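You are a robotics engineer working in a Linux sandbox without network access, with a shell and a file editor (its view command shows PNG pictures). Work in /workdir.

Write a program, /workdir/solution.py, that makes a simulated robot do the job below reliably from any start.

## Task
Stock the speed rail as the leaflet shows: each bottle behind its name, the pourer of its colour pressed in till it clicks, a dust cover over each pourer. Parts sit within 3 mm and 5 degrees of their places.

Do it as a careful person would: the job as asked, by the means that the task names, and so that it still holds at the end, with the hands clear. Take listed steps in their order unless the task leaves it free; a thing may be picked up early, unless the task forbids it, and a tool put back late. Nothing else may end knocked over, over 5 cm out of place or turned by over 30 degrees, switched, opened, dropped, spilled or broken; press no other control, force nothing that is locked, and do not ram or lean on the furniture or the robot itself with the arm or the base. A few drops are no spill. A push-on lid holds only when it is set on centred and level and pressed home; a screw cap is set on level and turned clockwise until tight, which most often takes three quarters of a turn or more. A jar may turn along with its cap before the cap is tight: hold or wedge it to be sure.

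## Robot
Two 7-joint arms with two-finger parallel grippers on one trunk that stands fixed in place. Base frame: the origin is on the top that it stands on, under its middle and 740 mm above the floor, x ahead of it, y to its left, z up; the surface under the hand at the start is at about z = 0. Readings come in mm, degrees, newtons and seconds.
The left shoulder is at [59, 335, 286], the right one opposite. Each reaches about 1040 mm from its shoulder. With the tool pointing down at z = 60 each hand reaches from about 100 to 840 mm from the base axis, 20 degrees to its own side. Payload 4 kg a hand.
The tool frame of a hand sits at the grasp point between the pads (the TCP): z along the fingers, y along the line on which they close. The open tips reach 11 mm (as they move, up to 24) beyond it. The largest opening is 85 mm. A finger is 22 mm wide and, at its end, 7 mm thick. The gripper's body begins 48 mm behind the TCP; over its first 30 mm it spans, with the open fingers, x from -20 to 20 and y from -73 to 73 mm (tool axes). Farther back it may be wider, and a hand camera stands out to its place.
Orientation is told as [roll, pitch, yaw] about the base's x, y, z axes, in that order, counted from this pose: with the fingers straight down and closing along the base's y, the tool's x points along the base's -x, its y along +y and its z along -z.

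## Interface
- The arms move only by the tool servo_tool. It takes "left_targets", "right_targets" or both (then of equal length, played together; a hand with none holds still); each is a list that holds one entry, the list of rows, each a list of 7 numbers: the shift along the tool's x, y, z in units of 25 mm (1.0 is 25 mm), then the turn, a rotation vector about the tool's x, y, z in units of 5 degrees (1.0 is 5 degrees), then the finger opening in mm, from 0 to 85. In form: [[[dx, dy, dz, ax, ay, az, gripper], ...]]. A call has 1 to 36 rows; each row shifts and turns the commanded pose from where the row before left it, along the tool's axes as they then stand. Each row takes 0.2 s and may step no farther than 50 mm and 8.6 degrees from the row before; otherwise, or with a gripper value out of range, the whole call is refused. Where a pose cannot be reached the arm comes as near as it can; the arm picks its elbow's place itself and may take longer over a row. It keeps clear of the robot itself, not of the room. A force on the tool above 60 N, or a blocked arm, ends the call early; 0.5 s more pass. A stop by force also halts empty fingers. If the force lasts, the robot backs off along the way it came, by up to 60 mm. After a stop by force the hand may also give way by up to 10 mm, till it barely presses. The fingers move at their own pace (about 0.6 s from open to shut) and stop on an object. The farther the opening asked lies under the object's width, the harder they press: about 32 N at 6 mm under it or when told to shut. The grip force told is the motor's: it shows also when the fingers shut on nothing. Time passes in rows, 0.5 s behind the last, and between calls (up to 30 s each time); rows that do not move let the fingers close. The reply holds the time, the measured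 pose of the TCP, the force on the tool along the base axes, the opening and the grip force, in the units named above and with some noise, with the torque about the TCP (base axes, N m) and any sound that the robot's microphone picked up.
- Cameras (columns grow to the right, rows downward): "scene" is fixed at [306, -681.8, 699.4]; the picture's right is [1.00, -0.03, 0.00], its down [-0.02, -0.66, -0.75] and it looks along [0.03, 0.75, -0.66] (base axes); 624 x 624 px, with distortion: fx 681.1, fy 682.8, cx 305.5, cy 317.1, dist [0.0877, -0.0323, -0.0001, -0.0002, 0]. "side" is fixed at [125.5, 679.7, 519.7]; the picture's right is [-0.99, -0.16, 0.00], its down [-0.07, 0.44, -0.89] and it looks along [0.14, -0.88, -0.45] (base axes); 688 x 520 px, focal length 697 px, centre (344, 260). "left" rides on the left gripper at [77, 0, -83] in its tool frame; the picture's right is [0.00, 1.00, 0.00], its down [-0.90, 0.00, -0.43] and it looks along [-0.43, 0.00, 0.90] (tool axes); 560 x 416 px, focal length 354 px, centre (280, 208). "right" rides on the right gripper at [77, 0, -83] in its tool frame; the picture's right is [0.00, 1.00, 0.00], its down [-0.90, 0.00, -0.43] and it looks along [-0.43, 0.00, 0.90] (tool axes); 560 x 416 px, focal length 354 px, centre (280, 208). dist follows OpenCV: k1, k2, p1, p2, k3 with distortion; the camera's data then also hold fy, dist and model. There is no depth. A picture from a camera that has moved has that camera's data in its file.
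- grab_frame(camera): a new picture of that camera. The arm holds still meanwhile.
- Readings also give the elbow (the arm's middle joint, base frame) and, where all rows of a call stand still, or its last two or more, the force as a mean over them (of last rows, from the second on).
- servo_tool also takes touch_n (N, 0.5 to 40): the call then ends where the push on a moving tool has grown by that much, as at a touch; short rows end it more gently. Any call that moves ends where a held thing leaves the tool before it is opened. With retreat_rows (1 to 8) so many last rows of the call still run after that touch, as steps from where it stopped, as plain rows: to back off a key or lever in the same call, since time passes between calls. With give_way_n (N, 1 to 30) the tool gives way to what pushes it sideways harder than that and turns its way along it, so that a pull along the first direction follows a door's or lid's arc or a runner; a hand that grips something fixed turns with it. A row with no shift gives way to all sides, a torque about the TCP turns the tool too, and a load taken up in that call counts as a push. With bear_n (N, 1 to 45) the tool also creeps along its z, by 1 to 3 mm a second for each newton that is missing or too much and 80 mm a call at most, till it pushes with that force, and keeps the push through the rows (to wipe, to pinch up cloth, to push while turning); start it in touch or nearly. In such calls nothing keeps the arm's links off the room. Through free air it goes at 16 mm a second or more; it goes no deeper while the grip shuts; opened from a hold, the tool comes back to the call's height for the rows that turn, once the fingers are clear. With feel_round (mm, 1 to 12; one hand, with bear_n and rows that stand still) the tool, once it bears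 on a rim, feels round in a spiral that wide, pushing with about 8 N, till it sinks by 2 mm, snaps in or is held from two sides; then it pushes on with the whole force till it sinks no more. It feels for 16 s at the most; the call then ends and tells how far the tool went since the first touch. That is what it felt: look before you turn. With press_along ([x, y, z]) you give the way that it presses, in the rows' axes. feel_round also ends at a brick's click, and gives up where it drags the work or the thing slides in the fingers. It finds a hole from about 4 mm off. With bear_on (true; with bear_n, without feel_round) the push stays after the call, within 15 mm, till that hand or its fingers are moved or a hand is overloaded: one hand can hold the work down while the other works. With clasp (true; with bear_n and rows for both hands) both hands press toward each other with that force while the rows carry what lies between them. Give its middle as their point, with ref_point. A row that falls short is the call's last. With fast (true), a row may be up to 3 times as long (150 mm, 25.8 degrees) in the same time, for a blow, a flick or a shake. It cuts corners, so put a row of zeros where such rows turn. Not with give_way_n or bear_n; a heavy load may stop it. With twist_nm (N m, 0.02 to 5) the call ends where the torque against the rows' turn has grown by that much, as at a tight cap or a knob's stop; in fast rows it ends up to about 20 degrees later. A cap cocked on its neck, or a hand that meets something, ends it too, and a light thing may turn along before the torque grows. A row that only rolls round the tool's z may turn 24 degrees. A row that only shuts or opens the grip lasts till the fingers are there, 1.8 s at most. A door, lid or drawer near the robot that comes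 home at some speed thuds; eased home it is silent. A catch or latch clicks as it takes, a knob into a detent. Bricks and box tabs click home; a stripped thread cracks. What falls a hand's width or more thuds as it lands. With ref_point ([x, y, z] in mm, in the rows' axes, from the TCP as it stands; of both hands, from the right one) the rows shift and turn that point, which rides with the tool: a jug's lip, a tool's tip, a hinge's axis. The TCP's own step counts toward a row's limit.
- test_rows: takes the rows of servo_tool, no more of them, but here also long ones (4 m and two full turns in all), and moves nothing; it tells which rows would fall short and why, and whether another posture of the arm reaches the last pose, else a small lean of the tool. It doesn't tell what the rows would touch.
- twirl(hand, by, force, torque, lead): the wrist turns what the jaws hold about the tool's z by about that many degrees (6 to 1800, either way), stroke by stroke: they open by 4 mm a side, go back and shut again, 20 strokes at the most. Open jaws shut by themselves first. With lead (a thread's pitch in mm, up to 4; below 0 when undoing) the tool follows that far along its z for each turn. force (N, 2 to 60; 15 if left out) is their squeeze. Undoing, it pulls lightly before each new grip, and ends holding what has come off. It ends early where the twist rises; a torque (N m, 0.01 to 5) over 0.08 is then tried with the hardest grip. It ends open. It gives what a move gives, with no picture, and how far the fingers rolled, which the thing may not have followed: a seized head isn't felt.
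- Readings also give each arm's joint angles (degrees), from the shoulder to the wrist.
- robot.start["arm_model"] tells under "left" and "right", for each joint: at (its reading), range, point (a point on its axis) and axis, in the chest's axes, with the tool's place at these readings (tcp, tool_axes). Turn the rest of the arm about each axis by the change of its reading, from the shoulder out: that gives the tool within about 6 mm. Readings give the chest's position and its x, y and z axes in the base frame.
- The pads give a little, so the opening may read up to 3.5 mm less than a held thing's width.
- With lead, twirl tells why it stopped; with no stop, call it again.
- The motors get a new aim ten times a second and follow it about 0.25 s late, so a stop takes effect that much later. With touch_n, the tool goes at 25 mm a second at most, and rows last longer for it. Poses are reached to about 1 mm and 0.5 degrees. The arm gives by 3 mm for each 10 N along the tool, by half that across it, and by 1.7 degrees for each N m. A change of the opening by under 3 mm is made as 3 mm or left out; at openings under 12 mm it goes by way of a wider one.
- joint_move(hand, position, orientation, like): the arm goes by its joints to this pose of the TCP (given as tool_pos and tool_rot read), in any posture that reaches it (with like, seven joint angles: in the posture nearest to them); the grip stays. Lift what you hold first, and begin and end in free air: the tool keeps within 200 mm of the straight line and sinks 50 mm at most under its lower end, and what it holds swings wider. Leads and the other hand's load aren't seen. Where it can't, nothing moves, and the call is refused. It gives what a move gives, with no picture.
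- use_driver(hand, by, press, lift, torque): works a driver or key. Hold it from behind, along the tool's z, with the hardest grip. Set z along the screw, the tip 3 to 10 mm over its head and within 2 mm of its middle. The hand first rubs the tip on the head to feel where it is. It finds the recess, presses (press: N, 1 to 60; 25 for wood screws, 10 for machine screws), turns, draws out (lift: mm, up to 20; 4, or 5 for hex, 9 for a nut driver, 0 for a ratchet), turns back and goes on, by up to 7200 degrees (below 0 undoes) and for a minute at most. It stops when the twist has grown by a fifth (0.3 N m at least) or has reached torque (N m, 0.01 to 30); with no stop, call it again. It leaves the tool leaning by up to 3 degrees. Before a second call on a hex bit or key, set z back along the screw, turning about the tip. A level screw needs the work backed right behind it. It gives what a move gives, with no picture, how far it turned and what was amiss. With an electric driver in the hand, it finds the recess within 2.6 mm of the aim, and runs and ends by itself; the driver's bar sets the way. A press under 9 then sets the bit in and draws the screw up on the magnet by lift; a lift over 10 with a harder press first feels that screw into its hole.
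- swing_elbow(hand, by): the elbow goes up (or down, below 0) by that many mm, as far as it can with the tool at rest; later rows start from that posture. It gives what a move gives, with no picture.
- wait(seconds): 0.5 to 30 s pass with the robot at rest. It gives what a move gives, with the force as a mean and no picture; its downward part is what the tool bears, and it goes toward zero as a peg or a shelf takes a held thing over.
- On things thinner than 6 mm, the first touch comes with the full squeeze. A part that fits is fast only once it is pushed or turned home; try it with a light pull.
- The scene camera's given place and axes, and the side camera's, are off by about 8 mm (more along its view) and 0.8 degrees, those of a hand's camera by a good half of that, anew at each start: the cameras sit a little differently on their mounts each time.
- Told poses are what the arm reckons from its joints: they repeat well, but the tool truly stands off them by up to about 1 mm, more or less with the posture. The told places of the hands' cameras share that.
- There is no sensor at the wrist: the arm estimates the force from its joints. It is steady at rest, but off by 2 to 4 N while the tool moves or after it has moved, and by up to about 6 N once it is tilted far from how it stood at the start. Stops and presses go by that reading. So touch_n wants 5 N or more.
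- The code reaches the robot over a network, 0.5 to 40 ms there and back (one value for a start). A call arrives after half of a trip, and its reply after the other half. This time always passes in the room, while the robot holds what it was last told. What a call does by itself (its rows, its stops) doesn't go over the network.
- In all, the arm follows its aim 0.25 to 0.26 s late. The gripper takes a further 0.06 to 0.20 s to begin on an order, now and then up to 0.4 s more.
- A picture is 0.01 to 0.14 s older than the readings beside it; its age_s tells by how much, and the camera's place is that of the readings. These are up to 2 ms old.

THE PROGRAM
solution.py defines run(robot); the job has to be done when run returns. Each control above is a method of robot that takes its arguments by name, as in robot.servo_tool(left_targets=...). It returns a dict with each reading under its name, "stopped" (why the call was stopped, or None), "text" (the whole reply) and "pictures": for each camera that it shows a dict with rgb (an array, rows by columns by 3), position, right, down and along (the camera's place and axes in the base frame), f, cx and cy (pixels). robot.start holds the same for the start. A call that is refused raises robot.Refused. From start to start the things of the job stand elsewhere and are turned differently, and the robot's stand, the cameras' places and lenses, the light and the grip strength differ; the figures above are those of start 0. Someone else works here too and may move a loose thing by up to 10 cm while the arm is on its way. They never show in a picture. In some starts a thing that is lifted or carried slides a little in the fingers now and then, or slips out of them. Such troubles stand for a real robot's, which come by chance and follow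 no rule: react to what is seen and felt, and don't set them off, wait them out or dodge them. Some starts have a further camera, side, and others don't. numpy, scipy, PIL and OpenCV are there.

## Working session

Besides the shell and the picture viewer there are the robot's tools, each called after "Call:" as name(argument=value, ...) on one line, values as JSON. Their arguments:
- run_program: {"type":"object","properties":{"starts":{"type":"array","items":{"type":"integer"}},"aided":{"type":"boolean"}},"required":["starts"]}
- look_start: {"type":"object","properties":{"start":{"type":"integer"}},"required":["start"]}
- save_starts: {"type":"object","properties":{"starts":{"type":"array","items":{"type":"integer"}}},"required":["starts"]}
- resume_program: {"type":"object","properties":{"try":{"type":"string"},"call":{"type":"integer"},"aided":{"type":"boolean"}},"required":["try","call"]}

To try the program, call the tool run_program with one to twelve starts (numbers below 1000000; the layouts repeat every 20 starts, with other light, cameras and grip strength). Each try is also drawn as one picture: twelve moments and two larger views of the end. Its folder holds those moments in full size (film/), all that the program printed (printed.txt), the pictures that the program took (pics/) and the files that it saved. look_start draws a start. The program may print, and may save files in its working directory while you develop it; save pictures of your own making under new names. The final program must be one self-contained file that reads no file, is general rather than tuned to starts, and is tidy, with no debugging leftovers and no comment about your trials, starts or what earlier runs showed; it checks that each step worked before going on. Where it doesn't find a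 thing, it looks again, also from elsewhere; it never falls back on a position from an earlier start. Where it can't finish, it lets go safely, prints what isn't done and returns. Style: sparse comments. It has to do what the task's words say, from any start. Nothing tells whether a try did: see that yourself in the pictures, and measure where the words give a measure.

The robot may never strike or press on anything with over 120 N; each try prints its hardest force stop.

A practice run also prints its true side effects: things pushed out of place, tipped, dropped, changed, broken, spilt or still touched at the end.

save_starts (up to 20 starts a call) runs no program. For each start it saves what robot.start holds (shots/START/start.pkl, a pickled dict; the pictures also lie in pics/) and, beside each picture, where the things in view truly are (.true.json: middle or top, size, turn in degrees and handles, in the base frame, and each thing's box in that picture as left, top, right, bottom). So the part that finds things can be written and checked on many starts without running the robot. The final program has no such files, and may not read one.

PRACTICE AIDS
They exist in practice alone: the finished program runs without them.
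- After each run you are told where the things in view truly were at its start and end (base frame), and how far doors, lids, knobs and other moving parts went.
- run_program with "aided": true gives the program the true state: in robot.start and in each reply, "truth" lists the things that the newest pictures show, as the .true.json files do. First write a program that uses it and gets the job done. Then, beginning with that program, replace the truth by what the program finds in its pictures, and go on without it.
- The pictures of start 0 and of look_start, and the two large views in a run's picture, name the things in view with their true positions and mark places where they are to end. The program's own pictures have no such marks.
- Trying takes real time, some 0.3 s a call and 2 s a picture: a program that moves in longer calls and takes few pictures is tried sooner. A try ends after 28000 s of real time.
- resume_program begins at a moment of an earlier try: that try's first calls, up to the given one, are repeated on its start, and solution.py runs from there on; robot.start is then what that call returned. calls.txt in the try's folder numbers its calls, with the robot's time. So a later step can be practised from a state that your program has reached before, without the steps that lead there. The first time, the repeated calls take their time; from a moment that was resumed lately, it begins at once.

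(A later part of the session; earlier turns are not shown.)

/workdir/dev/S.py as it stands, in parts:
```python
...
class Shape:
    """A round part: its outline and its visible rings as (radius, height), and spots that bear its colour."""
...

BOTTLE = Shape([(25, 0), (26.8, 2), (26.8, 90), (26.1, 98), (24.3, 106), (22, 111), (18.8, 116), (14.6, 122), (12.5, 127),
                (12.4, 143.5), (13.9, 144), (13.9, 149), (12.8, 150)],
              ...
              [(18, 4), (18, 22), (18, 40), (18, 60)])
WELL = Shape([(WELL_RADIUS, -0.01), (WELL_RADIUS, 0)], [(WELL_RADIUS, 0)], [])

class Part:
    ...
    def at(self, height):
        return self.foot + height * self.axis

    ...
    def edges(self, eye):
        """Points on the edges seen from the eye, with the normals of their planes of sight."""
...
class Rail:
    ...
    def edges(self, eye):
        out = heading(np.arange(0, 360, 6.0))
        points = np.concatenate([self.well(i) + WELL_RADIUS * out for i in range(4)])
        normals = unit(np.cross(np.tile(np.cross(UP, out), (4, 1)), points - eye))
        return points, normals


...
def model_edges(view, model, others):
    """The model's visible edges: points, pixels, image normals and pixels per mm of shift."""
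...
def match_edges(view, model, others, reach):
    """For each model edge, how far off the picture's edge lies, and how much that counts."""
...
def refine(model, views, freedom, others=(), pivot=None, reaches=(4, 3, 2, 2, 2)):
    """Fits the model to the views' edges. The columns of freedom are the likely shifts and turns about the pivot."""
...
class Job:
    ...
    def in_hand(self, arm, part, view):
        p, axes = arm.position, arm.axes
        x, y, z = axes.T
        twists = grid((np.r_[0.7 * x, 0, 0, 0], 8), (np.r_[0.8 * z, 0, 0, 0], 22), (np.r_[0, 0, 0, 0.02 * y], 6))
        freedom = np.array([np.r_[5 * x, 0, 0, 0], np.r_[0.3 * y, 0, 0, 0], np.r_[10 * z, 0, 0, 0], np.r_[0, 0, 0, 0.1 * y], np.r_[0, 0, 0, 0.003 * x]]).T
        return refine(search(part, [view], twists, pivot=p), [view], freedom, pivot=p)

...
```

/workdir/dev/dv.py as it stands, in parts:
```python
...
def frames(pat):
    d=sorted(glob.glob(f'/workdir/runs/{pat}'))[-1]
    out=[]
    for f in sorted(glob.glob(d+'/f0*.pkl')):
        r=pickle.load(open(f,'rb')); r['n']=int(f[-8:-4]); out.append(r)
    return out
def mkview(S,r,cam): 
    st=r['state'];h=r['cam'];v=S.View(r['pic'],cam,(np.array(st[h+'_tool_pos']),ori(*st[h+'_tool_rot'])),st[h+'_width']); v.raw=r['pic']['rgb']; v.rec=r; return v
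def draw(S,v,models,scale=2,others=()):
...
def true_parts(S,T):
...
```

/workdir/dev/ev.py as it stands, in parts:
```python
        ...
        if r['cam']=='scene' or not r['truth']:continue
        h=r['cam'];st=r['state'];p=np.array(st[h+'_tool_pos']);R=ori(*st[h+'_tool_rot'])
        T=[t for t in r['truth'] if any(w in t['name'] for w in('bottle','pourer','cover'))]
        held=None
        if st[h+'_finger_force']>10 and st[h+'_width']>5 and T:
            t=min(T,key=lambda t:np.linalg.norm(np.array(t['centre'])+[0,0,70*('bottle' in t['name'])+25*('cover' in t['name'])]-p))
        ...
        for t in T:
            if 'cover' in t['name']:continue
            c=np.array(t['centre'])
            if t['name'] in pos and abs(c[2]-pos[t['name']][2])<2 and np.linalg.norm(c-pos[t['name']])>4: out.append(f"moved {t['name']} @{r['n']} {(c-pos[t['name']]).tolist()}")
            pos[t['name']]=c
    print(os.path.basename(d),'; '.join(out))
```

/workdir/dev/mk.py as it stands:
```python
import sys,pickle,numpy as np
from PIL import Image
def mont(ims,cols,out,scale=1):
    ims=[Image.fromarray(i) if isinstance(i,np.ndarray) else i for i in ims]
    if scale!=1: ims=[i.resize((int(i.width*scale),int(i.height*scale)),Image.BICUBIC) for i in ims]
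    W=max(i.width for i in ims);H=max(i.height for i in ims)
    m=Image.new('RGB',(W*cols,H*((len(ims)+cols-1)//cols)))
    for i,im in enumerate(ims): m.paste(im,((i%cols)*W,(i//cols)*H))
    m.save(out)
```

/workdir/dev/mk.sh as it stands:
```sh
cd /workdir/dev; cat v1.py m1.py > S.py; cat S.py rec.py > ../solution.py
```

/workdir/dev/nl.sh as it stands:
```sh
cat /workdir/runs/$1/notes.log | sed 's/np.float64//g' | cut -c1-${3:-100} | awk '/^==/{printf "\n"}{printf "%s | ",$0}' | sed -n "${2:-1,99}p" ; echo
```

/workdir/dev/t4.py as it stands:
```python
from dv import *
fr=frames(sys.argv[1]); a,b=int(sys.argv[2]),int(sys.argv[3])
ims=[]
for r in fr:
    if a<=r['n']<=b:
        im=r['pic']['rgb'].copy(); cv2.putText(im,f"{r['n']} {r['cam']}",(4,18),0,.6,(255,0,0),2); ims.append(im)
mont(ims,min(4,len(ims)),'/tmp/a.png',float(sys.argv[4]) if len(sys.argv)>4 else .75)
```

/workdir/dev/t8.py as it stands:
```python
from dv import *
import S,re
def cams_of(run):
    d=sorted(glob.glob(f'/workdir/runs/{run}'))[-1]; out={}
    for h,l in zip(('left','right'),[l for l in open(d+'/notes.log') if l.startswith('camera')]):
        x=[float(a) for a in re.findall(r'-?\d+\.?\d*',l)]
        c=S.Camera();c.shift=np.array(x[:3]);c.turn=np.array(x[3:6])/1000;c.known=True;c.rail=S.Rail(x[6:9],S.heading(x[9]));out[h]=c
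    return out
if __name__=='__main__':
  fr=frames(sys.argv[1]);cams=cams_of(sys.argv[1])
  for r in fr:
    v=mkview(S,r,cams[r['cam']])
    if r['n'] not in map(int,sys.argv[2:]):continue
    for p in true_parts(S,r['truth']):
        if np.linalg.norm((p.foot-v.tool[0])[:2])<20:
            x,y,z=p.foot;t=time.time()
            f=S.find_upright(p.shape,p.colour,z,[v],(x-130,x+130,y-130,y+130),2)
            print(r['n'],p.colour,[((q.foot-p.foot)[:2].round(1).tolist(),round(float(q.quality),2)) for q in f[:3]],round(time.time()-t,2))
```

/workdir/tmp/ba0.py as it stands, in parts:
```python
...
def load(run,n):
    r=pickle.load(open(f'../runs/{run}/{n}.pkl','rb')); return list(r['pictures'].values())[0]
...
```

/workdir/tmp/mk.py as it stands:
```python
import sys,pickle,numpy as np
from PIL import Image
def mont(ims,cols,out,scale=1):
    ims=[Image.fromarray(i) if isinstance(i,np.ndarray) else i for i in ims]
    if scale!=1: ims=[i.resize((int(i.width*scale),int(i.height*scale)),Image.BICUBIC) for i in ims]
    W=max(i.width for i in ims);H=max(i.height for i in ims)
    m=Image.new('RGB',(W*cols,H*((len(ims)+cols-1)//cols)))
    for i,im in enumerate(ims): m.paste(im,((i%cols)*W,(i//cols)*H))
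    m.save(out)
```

Call:
run_program(starts=[27,28,29,30,31,32,33], aided=true)

```text
start 27: the program ran to its end; ended at 301 s after 189 calls; force stops 0; side effects: none; picture: runs/010_start27/film.png
truly, at the start (base frame, mm): green house bottle middle [394.0, -270.0, 75.0], turned -132.0 degrees; dust cover middle [474.0, 144.0, 32.0], turned -113.0 degrees; yellow house bottle middle [249.0, 221.0, 75.0], turned -100.0 degrees; dust cover middle [453.0, 5.0, 32.0], turned -67.0 degrees; orange house bottle middle [178.0, -200.0, 75.0], turned 152.0 degrees; dust cover middle [476.0, -56.0, 32.0], turned 5.0 degrees; purple house bottle middle [353.0, 234.0, 75.0], turned 56.0 degrees; dust cover middle [452.0, -186.0, 32.0], turned -108.0 degrees; green pourer middle [228.0, -36.0, 49.0], turned -53.0 degrees; yellow pourer middle [236.0, 96.0, 49.0], turned 12.0 degrees; orange pourer middle [224.0, -102.0, 49.0], turned 77.0 degrees; purple pourer middle [232.0, 30.0, 49.0], turned 142.0 degrees; purple straw middle [415.0, 375.0, 88.0], turned -90.0 degrees; purple straw middle [370.0, 375.0, 88.0], turned -90.0 degrees; purple straw middle [325.0, 375.0, 88.0], turned -90.0 degrees; straw block middle [370.0, 375.0, 24.0], turned 0.0 degrees
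truly, at the end (base frame, mm): green house bottle middle [360.0, 110.0, 79.0], turned -132.0 degrees; dust cover middle [360.0, 110.0, 189.0], turned -126.0 degrees; yellow house bottle middle [360.0, 31.0, 79.0], turned -99.0 degrees; dust cover middle [361.0, 31.0, 189.0], turned -66.0 degrees; orange house bottle middle [360.0, -49.0, 79.0], turned 153.0 degrees; dust cover middle [360.0, -48.0, 189.0], turned 4.0 degrees; purple house bottle middle [360.0, -129.0, 79.0], turned 55.0 degrees; dust cover middle [360.0, -130.0, 189.0], turned -108.0 degrees; green pourer middle [360.0, 110.0, 173.0], turned -53.0 degrees; yellow pourer middle [360.0, 31.0, 173.0], turned 11.0 degrees; orange pourer middle [360.0, -49.0, 173.0], turned 77.0 degrees; purple pourer middle [360.0, -129.0, 173.0], turned 143.0 degrees; purple straw middle [325.0, 375.0, 88.0], turned -90.0 degrees; purple straw middle [370.0, 375.0, 88.0], turned -90.0 degrees; purple straw middle [415.0, 375.0, 88.0], turned -90.0 degrees; ice cone middle [300.0, 480.0, 54.0], turned -90.0 degrees

start 28: the program ran to its end; ended at 261 s after 164 calls; force stops 0; side effects: none; picture: runs/010_start28/film.png
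truly, at the start (base frame, mm): green house bottle middle [392.0, -199.0, 75.0], turned -92.0 degrees; dust cover middle [508.0, 166.0, 32.0], turned -96.0 degrees; yellow house bottle middle [325.0, 312.0, 75.0], turned -91.0 degrees; dust cover middle [502.0, 81.0, 32.0], turned 1.0 degrees; orange house bottle middle [264.0, -235.0, 75.0], turned -42.0 degrees; dust cover middle [447.0, -3.0, 32.0], turned -108.0 degrees; purple house bottle middle [473.0, 257.0, 75.0], turned 116.0 degrees; dust cover middle [464.0, -124.0, 32.0], turned 19.0 degrees; green pourer middle [221.0, 62.0, 49.0], turned -56.0 degrees; yellow pourer middle [235.0, 193.0, 49.0], turned 9.0 degrees; orange pourer middle [213.0, -4.0, 49.0], turned 74.0 degrees; purple pourer middle [228.0, 127.0, 49.0], turned 139.0 degrees; purple straw middle [415.0, 425.0, 88.0], turned -90.0 degrees; purple straw middle [370.0, 425.0, 88.0], turned -90.0 degrees; purple straw middle [325.0, 425.0, 88.0], turned -90.0 degrees; straw block middle [370.0, 425.0, 24.0], turned 0.0 degrees
truly, at the end (base frame, mm): green house bottle middle [361.0, 161.0, 79.0], turned -91.0 degrees; dust cover middle [361.0, 160.0, 189.0], turned -97.0 degrees; yellow house bottle middle [360.0, 80.0, 79.0], turned -92.0 degrees; dust cover middle [361.0, 80.0, 189.0], turned 1.0 degrees; orange house bottle middle [360.0, -1.0, 79.0], turned -42.0 degrees; dust cover middle [447.0, -3.0, 32.0], turned -108.0 degrees; purple house bottle middle [360.0, -79.0, 79.0], turned 116.0 degrees; dust cover middle [464.0, -124.0, 32.0], turned 19.0 degrees; green pourer middle [361.0, 161.0, 173.0], turned -57.0 degrees; yellow pourer middle [360.0, 80.0, 173.0], turned 8.0 degrees; orange pourer middle [360.0, -1.0,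 173.0], turned 75.0 degrees; purple pourer middle [360.0, -79.0, 173.0], turned 139.0 degrees; leaflet middle [652.0, 86.0, 133.0], turned -90.0 degrees; pourer block middle [224.0, 94.0, 15.0], turned -96.0 degrees; purple straw middle [415.0, 425.0, 88.0], turned -90.0 degrees; purple straw middle [370.0, 425.0, 88.0], turned -90.0 degrees
Not done: no hand reaches it

start 29: the program ran to its end; ended at 134 s after 64 calls; force stops 0; side effects: sr lemon is still touched; picture: runs/010_start29/film.png
truly, at the start (base frame, mm): green house bottle middle [369.0, -154.0, 75.0], turned 157.0 degrees; dust cover middle [437.0, 240.0, 32.0], turned -72.0 degrees; yellow house bottle middle [219.0, 328.0, 75.0], turned -57.0 degrees; dust cover middle [443.0, 93.0, 32.0], turned -80.0 degrees; orange house bottle middle [149.0, -160.0, 75.0], turned -113.0 degrees; dust cover middle [442.0, 29.0, 32.0], turned 93.0 degrees; purple house bottle middle [442.0, 315.0, 75.0], turned -78.0 degrees; dust cover middle [411.0, -64.0, 32.0], turned -66.0 degrees; green pourer middle [169.0, 70.0, 49.0], turned -58.0 degrees; yellow pourer middle [188.0, 201.0, 49.0], turned 7.0 degrees; orange pourer middle [160.0, 5.0, 49.0], turned 72.0 degrees; purple pourer middle [179.0, 136.0, 49.0], turned 137.0 degrees; purple straw middle [365.0, 475.0, 88.0], turned -90.0 degrees; purple straw middle [320.0, 475.0, 88.0], turned -90.0 degrees; purple straw middle [275.0, 475.0, 88.0], turned -90.0 degrees; straw block middle [320.0, 475.0, 24.0], turned 0.0 degrees
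truly, at the end (base frame, mm): green house bottle middle [310.0, 209.0, 79.0], turned 161.0 degrees; dust cover middle [437.0, 240.0, 32.0], turned -72.0 degrees; yellow house bottle middle [218.0, 328.0, 192.0], turned -57.0 degrees; dust cover middle [443.0, 93.0, 32.0], turned -80.0 degrees; orange house bottle middle [310.0, 50.0, 79.0], turned -113.0 degrees; dust cover middle [442.0, 29.0, 32.0], turned 93.0 degrees; purple house bottle middle [442.0, 315.0, 75.0], turned -78.0 degrees; dust cover middle [411.0, -64.0, 32.0], turned -66.0 degrees; green pourer middle [169.0, 70.0, 49.0], turned -58.0 degrees; yellow pourer middle [188.0, 201.0, 49.0], turned 7.0 degrees; orange pourer middle [160.0, 5.0, 49.0], turned 72.0 degrees; purple pourer middle [179.0, 136.0, 49.0], turned 137.0 degrees; purple straw middle [275.0, 475.0, 88.0], turned -90.0 degrees; purple straw middle [320.0, 475.0, 88.0], turned -90.0 degrees; purple straw middle [365.0, 475.0, 88.0], turned -90.0 degrees; straw block middle [320.0, 475.0, 24.0], turned 0.0 degrees
Not done: the right hand was stopped: right hand out of reach, approached as far as the arm can

start 30: the program ran to its end; ended at 299 s after 193 calls; force stops 0; side effects: none; picture: runs/010_start30/film.png
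truly, at the start (base frame, mm): green house bottle middle [425.0, -307.0, 75.0], turned -146.0 degrees; dust cover middle [454.0, 166.0, 32.0], turned -79.0 degrees; yellow house bottle middle [261.0, 231.0, 75.0], turned -25.0 degrees; dust cover middle [483.0, 100.0, 32.0], turned 43.0 degrees; orange house bottle middle [233.0, -203.0, 75.0], turned -101.0 degrees; dust cover middle [464.0, -1.0, 32.0], turned -70.0 degrees; purple house bottle middle [379.0, 260.0, 75.0], turned 68.0 degrees; dust cover middle [486.0, -129.0, 32.0], turned -109.0 degrees; green pourer middle [233.0, -34.0, 49.0], turned -43.0 degrees; yellow pourer middle [217.0, 97.0, 49.0], turned 22.0 degrees; orange pourer middle [241.0, -100.0, 49.0], turned 87.0 degrees; purple pourer middle [225.0, 31.0, 49.0], turned 152.0 degrees; purple straw middle [415.0, 375.0, 88.0], turned -90.0 degrees; purple straw middle [370.0, 375.0, 88.0], turned -90.0 degrees; purple straw middle [325.0, 375.0, 88.0], turned -90.0 degrees; leaflet middle [641.0, -2.0, 133.0], turned -91.0 degrees
truly, at the end (base frame, mm): green house bottle middle [359.0, 110.0, 79.0], turned -147.0 degrees; dust cover middle [359.0, 110.0, 189.0], turned -79.0 degrees; yellow house bottle middle [360.0, 31.0, 79.0], turned -25.0 degrees; dust cover middle [361.0, 30.0, 189.0], turned 43.0 degrees; orange house bottle middle [359.0, -49.0, 79.0], turned -101.0 degrees; dust cover middle [359.0, -50.0, 189.0], turned -69.0 degrees; purple house bottle middle [360.0, -130.0, 79.0], turned 68.0 degrees; dust cover middle [361.0, -129.0, 189.0], turned -109.0 degrees; green pourer middle [359.0, 110.0, 173.0], turned -44.0 degrees; yellow pourer middle [360.0, 31.0, 173.0], turned 21.0 degrees; orange pourer middle [359.0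, -49.0, 173.0], turned 87.0 degrees; purple pourer middle [360.0, -130.0, 173.0], turned 152.0 degrees; purple straw middle [325.0, 375.0, 88.0], turned -90.0 degrees; purple straw middle [370.0, 375.0, 88.0], turned -90.0 degrees; purple straw middle [415.0, 375.0, 88.0], turned -90.0 degrees; ice cone middle [300.0, 480.0, 54.0], turned -90.0 degrees

start 31: the program ran to its end; ended at 320 s after 193 calls; force stops 0; side effects: none; picture: runs/010_start31/film.png
truly, at the start (base frame, mm): green house bottle middle [448.0, -274.0, 75.0], turned -9.0 degrees; dust cover middle [470.0, 210.0, 32.0], turned -80.0 degrees; yellow house bottle middle [233.0, 295.0, 75.0], turned 143.0 degrees; dust cover middle [501.0, 116.0, 32.0], turned -121.0 degrees; orange house bottle middle [182.0, -211.0, 75.0], turned -88.0 degrees; dust cover middle [491.0, 35.0, 32.0], turned 59.0 degrees; purple house bottle middle [507.0, 324.0, 75.0], turned 177.0 degrees; dust cover middle [490.0, -120.0, 32.0], turned -59.0 degrees; green pourer middle [262.0, 52.0, 49.0], turned -47.0 degrees; yellow pourer middle [254.0, 184.0, 49.0], turned 18.0 degrees; orange pourer middle [265.0, -14.0, 49.0], turned 83.0 degrees; purple pourer middle [258.0, 118.0, 49.0], turned 148.0 degrees; purple straw middle [415.0, 425.0, 88.0], turned -90.0 degrees; purple straw middle [370.0, 425.0, 88.0], turned -90.0 degrees; purple straw middle [325.0, 425.0, 88.0], turned -90.0 degrees; ice cone middle [480.0, 530.0, 54.0], turned 50.0 degrees
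truly, at the end (base frame, mm): green house bottle middle [360.0, 159.0, 79.0], turned -10.0 degrees; dust cover middle [360.0, 159.0, 189.0], turned -81.0 degrees; yellow house bottle middle [360.0, 79.0, 79.0], turned 143.0 degrees; dust cover middle [360.0, 79.0, 189.0], turned -122.0 degrees; orange house bottle middle [360.0, -1.0, 79.0], turned -90.0 degrees; dust cover middle [360.0, -1.0, 189.0], turned 59.0 degrees; purple house bottle middle [359.0, -79.0, 79.0], turned 168.0 degrees; dust cover middle [359.0, -80.0, 189.0], turned -60.0 degrees; green pourer middle [360.0, 159.0, 173.0], turned -46.0 degrees; yellow pourer middle [360.0, 79.0, 173.0], turned 19.0 degrees; orange pourer middle [360.0, -1.0, 173.0], turned 83.0 degrees; purple pourer middle [359.0, -79.0, 173.0], turned 147.0 degrees; purple straw middle [325.0, 425.0, 88.0], turned -90.0 degrees; purple straw middle [370.0, 425.0, 88.0], turned -90.0 degrees; purple straw middle [415.0, 425.0, 88.0], turned -90.0 degrees; ice cone middle [300.0, 530.0, 54.0], turned -90.0 degrees

start 32: the program ran to its end; ended at 128 s after 76 calls; force stops 0; side effects: none; picture: runs/010_start32/film.png
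truly, at the start (base frame, mm): green house bottle middle [481.0, -240.0, 75.0], turned -89.0 degrees; dust cover middle [474.0, 127.0, 32.0], turned 60.0 degrees; yellow house bottle middle [304.0, 287.0, 75.0], turned -114.0 degrees; dust cover middle [484.0, 54.0, 32.0], turned -60.0 degrees; orange house bottle middle [422.0, -312.0, 75.0], turned -87.0 degrees; dust cover middle [491.0, -16.0, 32.0], turned -86.0 degrees; purple house bottle middle [441.0, 240.0, 75.0], turned -54.0 degrees; dust cover middle [456.0, -144.0, 32.0], turned -84.0 degrees; green pourer middle [222.0, -55.0, 49.0], turned -31.0 degrees; yellow pourer middle [178.0, 69.0, 49.0], turned 34.0 degrees; orange pourer middle [244.0, -117.0, 49.0], turned 99.0 degrees; purple pourer middle [200.0, 7.0, 49.0], turned 164.0 degrees; purple straw middle [415.0, 375.0, 88.0], turned -90.0 degrees; purple straw middle [370.0, 375.0, 88.0], turned -90.0 degrees; purple straw middle [325.0, 375.0, 88.0], turned -90.0 degrees; straw block middle [370.0, 375.0, 24.0], turned 0.0 degrees
truly, at the end (base frame, mm): green house bottle middle [360.0, 109.0, 79.0], turned -89.0 degrees; dust cover middle [474.0, 127.0, 32.0], turned 60.0 degrees; yellow house bottle middle [360.0, 31.0, 79.0], turned -114.0 degrees; dust cover middle [484.0, 54.0, 32.0], turned -60.0 degrees; orange house bottle middle [360.0, -49.0, 79.0], turned -89.0 degrees; dust cover middle [491.0, -16.0, 32.0], turned -86.0 degrees; purple house bottle middle [342.0, 245.0, 27.0], turned -94.0 degrees; dust cover middle [456.0, -144.0, 32.0], turned -84.0 degrees; green pourer middle [222.0, -55.0, 49.0], turned -31.0 degrees; yellow pourer middle [178.0, 69.0, 49.0], turned 34.0 degrees; orange pourer middle [244.0, -117.0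, 49.0], turned 99.0 degrees; purple pourer middle [200.0, 7.0, 49.0], turned 164.0 degrees; purple straw middle [415.0, 375.0, 88.0], turned -90.0 degrees; purple straw middle [370.0, 375.0, 88.0], turned -90.0 degrees; purple straw middle [325.0, 375.0, 88.0], turned -90.0 degrees; straw block middle [370.0, 375.0, 24.0], turned 0.0 degrees
Not done: the left hand was stopped: stopped in row 4 (left hand): the held thing left the tool; the commanded pose is now the measured one

start 33: the program ran to its end; ended at 303 s after 191 calls; force stops 0; side effects: none; picture: runs/010_start33/film.png
truly, at the start (base frame, mm): green house bottle middle [390.0, -314.0, 75.0], turned -83.0 degrees; dust cover middle [453.0, 134.0, 32.0], turned -87.0 degrees; yellow house bottle middle [305.0, 235.0, 75.0], turned -6.0 degrees; dust cover middle [451.0, 13.0, 32.0], turned -50.0 degrees; orange house bottle middle [197.0, -260.0, 75.0], turned -76.0 degrees; dust cover middle [443.0, -47.0, 32.0], turned -85.0 degrees; purple house bottle middle [425.0, 280.0, 75.0], turned -90.0 degrees; dust cover middle [474.0, -129.0, 32.0], turned -169.0 degrees; green pourer middle [228.0, 22.0, 49.0], turned -42.0 degrees; yellow pourer middle [209.0, 152.0, 49.0], turned 23.0 degrees; orange pourer middle [237.0, -44.0, 49.0], turned 88.0 degrees; purple pourer middle [218.0, 87.0, 49.0], turned 153.0 degrees; leaflet middle [634.0, -29.0, 133.0], turned -92.0 degrees; purple straw middle [415.0, 375.0, 88.0], turned -90.0 degrees; purple straw middle [370.0, 375.0, 88.0], turned -90.0 degrees; purple straw middle [325.0, 375.0, 88.0], turned -90.0 degrees
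truly, at the end (base frame, mm): green house bottle middle [360.0, 109.0, 79.0], turned -84.0 degrees; dust cover middle [360.0, 108.0, 189.0], turned -87.0 degrees; yellow house bottle middle [360.0, 29.0, 79.0], turned -7.0 degrees; dust cover middle [360.0, 28.0, 189.0], turned -50.0 degrees; orange house bottle middle [360.0, -51.0, 79.0], turned -76.0 degrees; dust cover middle [361.0, -50.0, 189.0], turned -85.0 degrees; purple house bottle middle [360.0, -129.0, 79.0], turned -90.0 degrees; dust cover middle [359.0, -130.0, 189.0], turned -168.0 degrees; green pourer middle [360.0, 109.0, 173.0], turned -43.0 degrees; yellow pourer middle [360.0, 29.0, 173.0], turned 23.0 degrees; orange pourer middle [360.0, -51.0, 173.0], turned 87.0 degrees; purple pourer middle [360.0, -129.0, 173.0], turned 153.0 degrees; purple straw middle [415.0, 375.0, 88.0], turned -90.0 degrees; ice cone middle [300.0, 480.0, 54.0], turned -90.0 degrees; ice cone middle [480.0, 480.0, 54.0], turned 50.0 degrees; straw block middle [370.0, 375.0, 24.0], turned 0.0 degrees
```

```bash
cd /workdir/dev; python ev.py '010*'; sh nl.sh 010_start32 5; tail -12 ../runs/010_start32/calls.log | cut -c1-280; python t4.py 010_start32 66 80 .7; python - <<'E'
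from dv import *
for r in frames('010_start32')[-6:]:
    print(r['n'],[(t['centre'],t['tilt'],t['yaw']) for t in r['truth'] if t['name'].startswith('purple house')])
E
```

```text
010_start27 
010_start28 
010_start29 
010_start30 
010_start31 slide orange house bottle @47 [0.1, -0.4, 4.3] tilt 1
010_start32 
010_start33 
== stock_bottle 3 call 65 | plan ((0.6329781110042979), 'left', 0, (90.0), (90.0)) | locate [([440.8, 239.9, 0.0], 0.63)] | grasped 26.4 [ 0.1 -0.2  1.2] 0.1 0.72 | 
65 pic left
66 t=119.1 servo l [440.9, 240.9, 193.9] [0.3, -0.1, 89.9] F[0.1, -0.6, 1.0] w50.0/0.0 ez636 j7 42  
67 pic left
68 t=120.1 servo l [440.5, 240.1, 180.7] [0.3, -0.2, 90.0] F[0.0, -0.8, 0.6] w50.0/0.0 ez633 j7 41  
69 t=122.4 servo l [440.9, 239.9, 147.9] [0.3, -0.1, 90.0] F[-1.3, 0.0, 0.1] w50.0/0.0 ez620 j7 38  
70 t=123.5 servo l [440.9, 240.0, 147.8] [0.3, -0.1, 90.0] F[-0.8, -0.2, 0.4] w26.4/29.0 ez620 j7 38  
71 pic left
72 t=125.3 servo l [441.0, 239.6, 302.4] [0.0, 0.1, 89.9] F[-0.6, -1.1, 0.1] w0.0/23.3 ez661 j7 49 stopped in row 4 (left hand): the held thing left the tool; the commanded pose is now the  
73 pic left
74 t=127.9 wait r [329.0, -479.7, 379.5] [0.1, 0.0, -90.0] F[-2.1, -1.1, 0.2] w50.0/0.0 ez707 j7 120  
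75 pic left
76 pic scene
65 [([441.0, 240.0, 75.0], 0, -54.0)]
67 [([441.0, 240.0, 75.0], 0, -54.0)]
71 [([441.0, 240.0, 75.0], 0, -54.0)]
73 [([342.0, 245.0, 27.0], 90, -94.0)]
75 [([342.0, 245.0, 27.0], 90, -94.0)]
76 [([342.0, 245.0, 27.0], 90, -94.0)]
```

View /tmp/a.png

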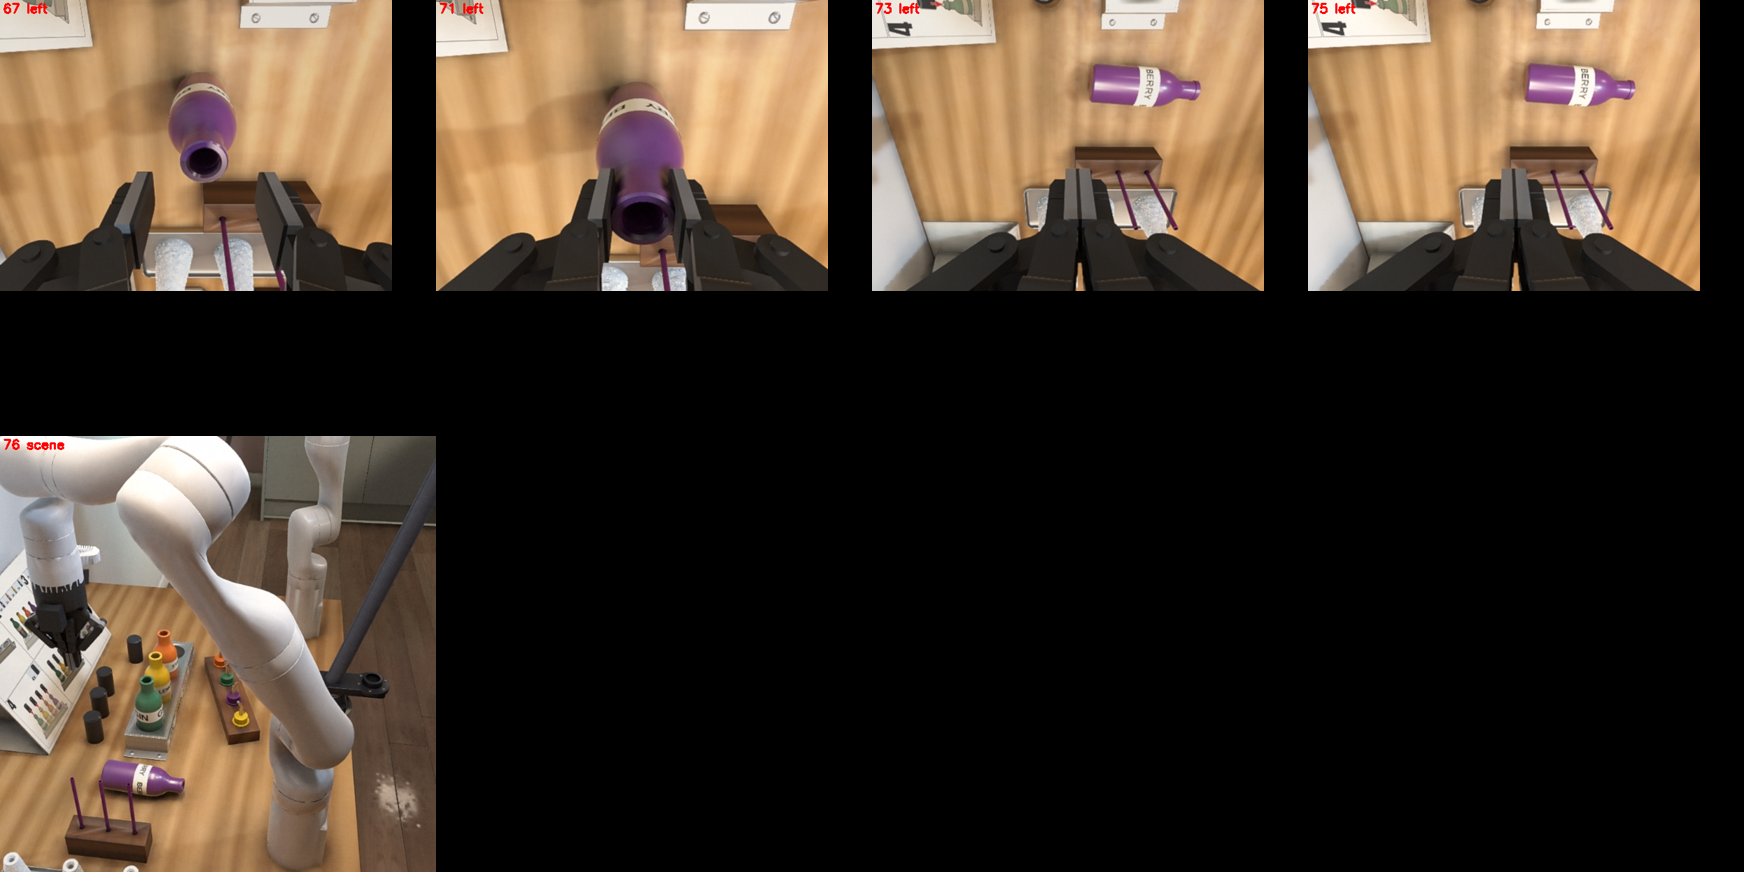

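```bash
cd /workdir/dev; python - <<'E'
import pickle,numpy as np
np.set_printoptions(precision=2,suppress=True,linewidth=200)
st=pickle.load(open('/workdir/shots/0/start.pkl','rb'))
for h in('left','right'):
    m=st['arm_model'][h]
    for k in m: print(h,k,np.array(m[k]).round(2).tolist())
E
grep -c locate ../runs/0{08,09,10}*/notes.log | tr '\n' ' '; grep -h names ../runs/0{09,10}*/notes.log | tr '\n' ' '
cat > t10.py <<'E'
from dv import *
import S,os,collections
from t8 import cams_of
# residuals of the model's rings and outline, over close views of parts at known places
R=collections.defaultdict(list)
for d in sorted(glob.glob('/workdir/runs/00[89]*')+glob.glob('/workdir/runs/010*')):
    run=os.path.basename(d);cams=cams_of(run)
    for r in frames(run):
        if r['n']<26 or r['cam']=='scene':continue
        v=mkview(S,r,cams[r['cam']]);P=true_parts(S,r['truth'])
        for p in P:
            if np.linalg.norm(p.middle-v.origin)>260 or (p.foot[2]>35 and p.shape is S.BOTTLE):continue
            if p.foot[2]>35 and np.linalg.norm((p.foot-v.tool[0])[:2])<10 and r['state'][r['cam']+'_finger_force']>10:continue
            O=[o for o in P if o is not p]
            if len(S.model_edges(v,p,O)[0])<.5*len(p.edges(v.origin)[0]):continue
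            q=S.refine(p,[v],S.ON_TABLE,O)
            if q.quality<.45:continue
            pts,slope,off,w=S.match_edges(v,q,O,3)
            z=pts[:,2]-q.foot[2];out=(pts-q.foot)*[1,1,0];rad=np.linalg.norm(out,axis=1)
            for i in range(len(z)):
                k=[j for j,(rr,zz) in enumerate(q.shape.rings) if abs(rr-rad[i])<.01 and abs(zz-z[i])<.01]
                key=(q.shape.high,'ring',*q.shape.rings[k[0]]) if k else (q.shape.high,'out',0,z[i]//(8 if q.shape is not S.POURER else 3)*(8 if q.shape is not S.POURER else 3))
                R[key].append((slope[i]@out[i]/rad[i],slope[i,2],off[i],w[i]))
for k in sorted(R):
    a=np.array(R[k]);x=np.zeros(2 if k[1]=='ring' else 1);A=a[:,:len(x)]
    for _ in range(8):
        w=a[:,3]/(1+((a[:,2]-A@x)/.7)**2);x=np.linalg.solve(A.T@(A*w[:,None])+np.eye(len(x)),A.T@(w*a[:,2]))
    print(*[float(t) if not isinstance(t,str) else t for t in k],len(a),x.round(2),'w',a[:,3].mean().round(2),'in',(a[:,3]*(abs(a[:,2]-A@x)<1)).mean().round(2))
E
python t10.py
```

```text
left at [-5.48, 16.72, -37.61, 91.66, 10.48, 75.18, 146.34]
left range [[-175.0, 175.0], [-126.0, 126.0], [-175.0, 175.0], [2.0, 145.0], [-175.0, 175.0], [-117.0, 117.0], [-175.0, 175.0]]
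left point [[60.0, 330.0, -128.3], [59.5, 335.4, 0.0], [119.1, 347.5, 201.5], [176.2, 347.9, 404.1], [340.7, 230.8, 352.0], [425.9, 174.0, 324.9], [425.8, 173.8, 157.4]]
left axis [[0.0, 0.0, -1.0], [-0.1, 1.0, 0.0], [0.29, 0.03, 0.96], [0.51, 0.84, -0.18], [0.8, -0.54, -0.26], [0.55, 0.83, 0.0], [0.0, 0.0, -1.0]]
../runs/008_start0/notes.log:24 ../runs/009_start21/notes.log:24 ../runs/009_start22/notes.log:24 ../runs/009_start23/notes.log:30 ../runs/009_start24/notes.log:5 ../runs/009_start25/notes.log:24 ../runs/009_start26/notes.log:24 ../runs/010_start27/notes.log:24 ../runs/010_start28/notes.log:21 ../runs/010_start29/notes.log:5 ../runs/010_start30/notes.log:26 ../runs/010_start31/notes.log:24 ../runs/010_start32/notes.log:7 ../runs/010_start33/notes.log:24 names 0.91 names 0.85 names 0.97 names 0.95 names 0.83 names 0.86 names 0.99 names 0.91 names 0.98 names 0.99 names 0.93 names 0.96 names 0.96 names 0.93 21.0 out 0.0 0.0 872 [0.07] w 0.96 in 0.94
21.0 out 0.0 3.0 905 [-0.07] w 0.91 in 0.74
21.0 out 0.0 6.0 896 [-0.09] w 0.93 in 0.82
21.0 out 0.0 9.0 893 [-0.07] w 0.93 in 0.9
21.0 out 0.0 12.0 891 [-0.01] w 0.92 in 0.87
21.0 out 0.0 15.0 889 [0.03] w 0.9 in 0.88
21.0 out 0.0 18.0 144 [0.01] w 0.7 in 0.55
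21.0 ring 11.0 21.0 12421 [ 0.01 -0.2 ] w 0.66 in 0.57
21.0 ring 14.0 3.3 6035 [-0.07  0.48] w 0.82 in 0.79
21.0 ring 14.0 17.7 11841 [ 0.06 -0.05] w 0.9 in 0.81
21.0 ring 17.5 3.0 8479 [0.07 0.27] w 0.96 in 0.9
64.0 out 0.0 0.0 1717 [0.03] w 0.73 in 0.62
64.0 out 0.0 8.0 2052 [0.03] w 0.78 in 0.66
64.0 out 0.0 16.0 1654 [0.04] w 0.83 in 0.72
64.0 out 0.0 24.0 1491 [0.04] w 0.85 in 0.73
64.0 out 0.0 32.0 1676 [0.] w 0.87 in 0.75
64.0 out 0.0 40.0 1387 [-0.04] w 0.9 in 0.74
64.0 out 0.0 48.0 1381 [-0.16] w 0.99 in 0.85
64.0 out 0.0 56.0 1198 [0.03] w 1.0 in 0.95
64.0 ring 15.4 64.0 7861 [-0.21  0.33] w 0.72 in 0.62
64.0 ring 17.7 0.0 3963 [ 0.12 -0.49] w 0.87 in 0.84
64.0 ring 17.7 60.7 7262 [0.13 0.16] w 0.93 in 0.88
150.0 out 0.0 0.0 2037 [0.18] w 0.88 in 0.75
150.0 out 0.0 8.0 3064 [0.25] w 0.91 in 0.81
150.0 out 0.0 16.0 2558 [0.29] w 0.92 in 0.79
150.0 out 0.0 24.0 2566 [0.27] w 0.96 in 0.75
150.0 out 0.0 32.0 3103 [0.25] w 0.97 in 0.8
150.0 out 0.0 40.0 2594 [0.29] w 0.99 in 0.85
150.0 out 0.0 48.0 2587 [0.44] w 0.99 in 0.85
150.0 out 0.0 56.0 3072 [0.49] w 0.99 in 0.79
150.0 out 0.0 64.0 2554 [0.31] w 0.99 in 0.63
150.0 out 0.0 72.0 2535 [0.03] w 0.99 in 0.73
150.0 out 0.0 80.0 2999 [0.22] w 0.99 in 0.8
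150.0 out 0.0 88.0 2465 [0.19] w 0.99 in 0.86
150.0 out 0.0 96.0 2267 [0.33] w 0.99 in 0.83
150.0 out 0.0 104.0 1066 [0.31] w 0.98 in 0.81
150.0 out 0.0 112.0 151 [0.25] w 0.93 in 0.79
150.0 out 0.0 120.0 86 [0.05] w 0.98 in 0.65
150.0 out 0.0 128.0 1154 [0.31] w 0.76 in 0.36
150.0 out 0.0 136.0 61 [0.18] w 1.0 in 1.0
150.0 out 0.0 144.0 1121 [0.03] w 0.98 in 0.85
150.0 ring 8.8 149.0 10471 [0.03 0.13] w 0.92 in 0.79
150.0 ring 13.9 149.0 9616 [0.12 0.56] w 0.94 in 0.82
150.0 ring 26.8 2.0 5187 [0.14 0.32] w 0.72 in 0.57
150.0 ring 27.1 60.5 5409 [0.34 1.21] w 0.96 in 0.83
150.0 ring 27.1 88.0 6327 [0.05 0.02] w 0.99 in 0.88Traceback (most recent call last):
  File "<stdin>", line 6, in <module>
numpy._core._exceptions._UFuncOutputCastingError: Cannot cast ufunc 'multiply' output from dtype('float64') to dtype('bool') with casting rule 'same_kind'
```

```bash
cd /workdir/dev; python - <<'E'
s=open('ev.py').read()
s=s.replace("""            if 'cover' in t['name']:continue
            c=np.array(t['centre'])
""","""            c=np.array(t['centre'])
            if 'cover' in t['name']:
                if c[2]<40 and all(np.linalg.norm(c-o)>4 for o in covers):
                    covers.append(c)
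                    if len(covers)>4: out.append(f"cover at {c.tolist()} tilt {t['tilt']} @{r['n']}")
                continue
""").replace("out=[]","out=[];covers=[]")
open('ev.py','w').write(s)
s=open('v1.py').read()
old=s[s.index("BOTTLE = Shape"):s.index("WELL = Shape")]
new='''BOTTLE = Shape([(25, 0), (27.05, 2), (27.05, 90), (26.4, 98), (24.6, 106), (22.3, 111), (19, 116), (14.7, 122), (12.6, 127),
                (12.5, 143.5), (13.95, 144), (13.95, 149.3), (12.8, 150)],
               [(27, 2.2), (27.3, 61.6), (27.2, 88), (14, 149.5), (8.8, 149.1)],
               [(25, 104), (22, 111), (19, 116), (14, 122), (13, 140), (16, 149)])
POURER = Shape([(17.5, 0), (17.5, 3.2), (14, 3.21), (14, 17.7), (11, 20.9)],
               [(17.5, 3.2), (14, 3.6), (14, 17.7), (11, 20.9)],
               [(17, 2), (14, 8), (14, 16)])
COVER = Shape([(17.75, 0), (17.75, 60.8), (15.2, 64.1)], [(17.8, 0), (17.8, 60.8), (15.2, 64.1)],
              [(18, 4), (18, 22), (18, 40), (18, 60)])
'''
open('v1.py','w').write(s.replace(old,new))
E
sh mk.sh; python ev.py '0[01][890]*' | grep cover; cat > t11.py <<'E'
from dv import *
import S,os
from t8 import cams_of
# in-hand pictures with the true pose's fit
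out={150:[],21:[],64.1:[],20.9:[]}
for d in sorted(glob.glob('/workdir/runs/009*')+glob.glob('/workdir/runs/010*')):
    run=os.path.basename(d);cams=cams_of(run);got=set()
    for r in frames(run):
        h=r['cam']
        if r['n']<26 or h=='scene' or r['state'][h+'_finger_force']<10 or r['state'][h+'_tool_pos'][2]<200:continue
        v=mkview(S,r,cams[h])
        for p in true_parts(S,r['truth']):
            if np.linalg.norm((p.foot-v.tool[0])[:2])<8 and p.at(p.shape.high+12)[2]>v.tool[0][2] and p.shape not in got and (len(got) or p.colour!='green' or int(run[-2:])%3==0) and (p.shape is not S.POURER or p.colour==list(S.HUES)[int(run[-2:])%4]):
                got.add(p.shape);q=S.Job.in_hand(None,type('A',(),dict(position=v.tool[0],axes=v.tool[1])),p,v)
                im=draw(S,v,[q],2)[240:,380:740].copy();cv2.putText(im,f'{run[-2:]} {r["n"]} q{q.quality:.2f} t{q.tilt:.1f}',(4,18),0,.6,(255,0,0),2);out[p.shape.high].append(im)
mont([i for k in out for i in out[k][:7]],7,'/tmp/a.png',.8)
E
python t11.py
```

```text
009_start25 moved orange house bottle @121 [1.0, 5.0, 1.0]; moved orange pourer @123 [74.0, 73.0, 1.0]; cover at [726.0, -214.0, 18.0] tilt 90 @189
010_start30 cover at [471.0, -61.0, 32.0] tilt 0 @176; cover at [465.0, -33.0, 32.0] tilt 0 @178
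```

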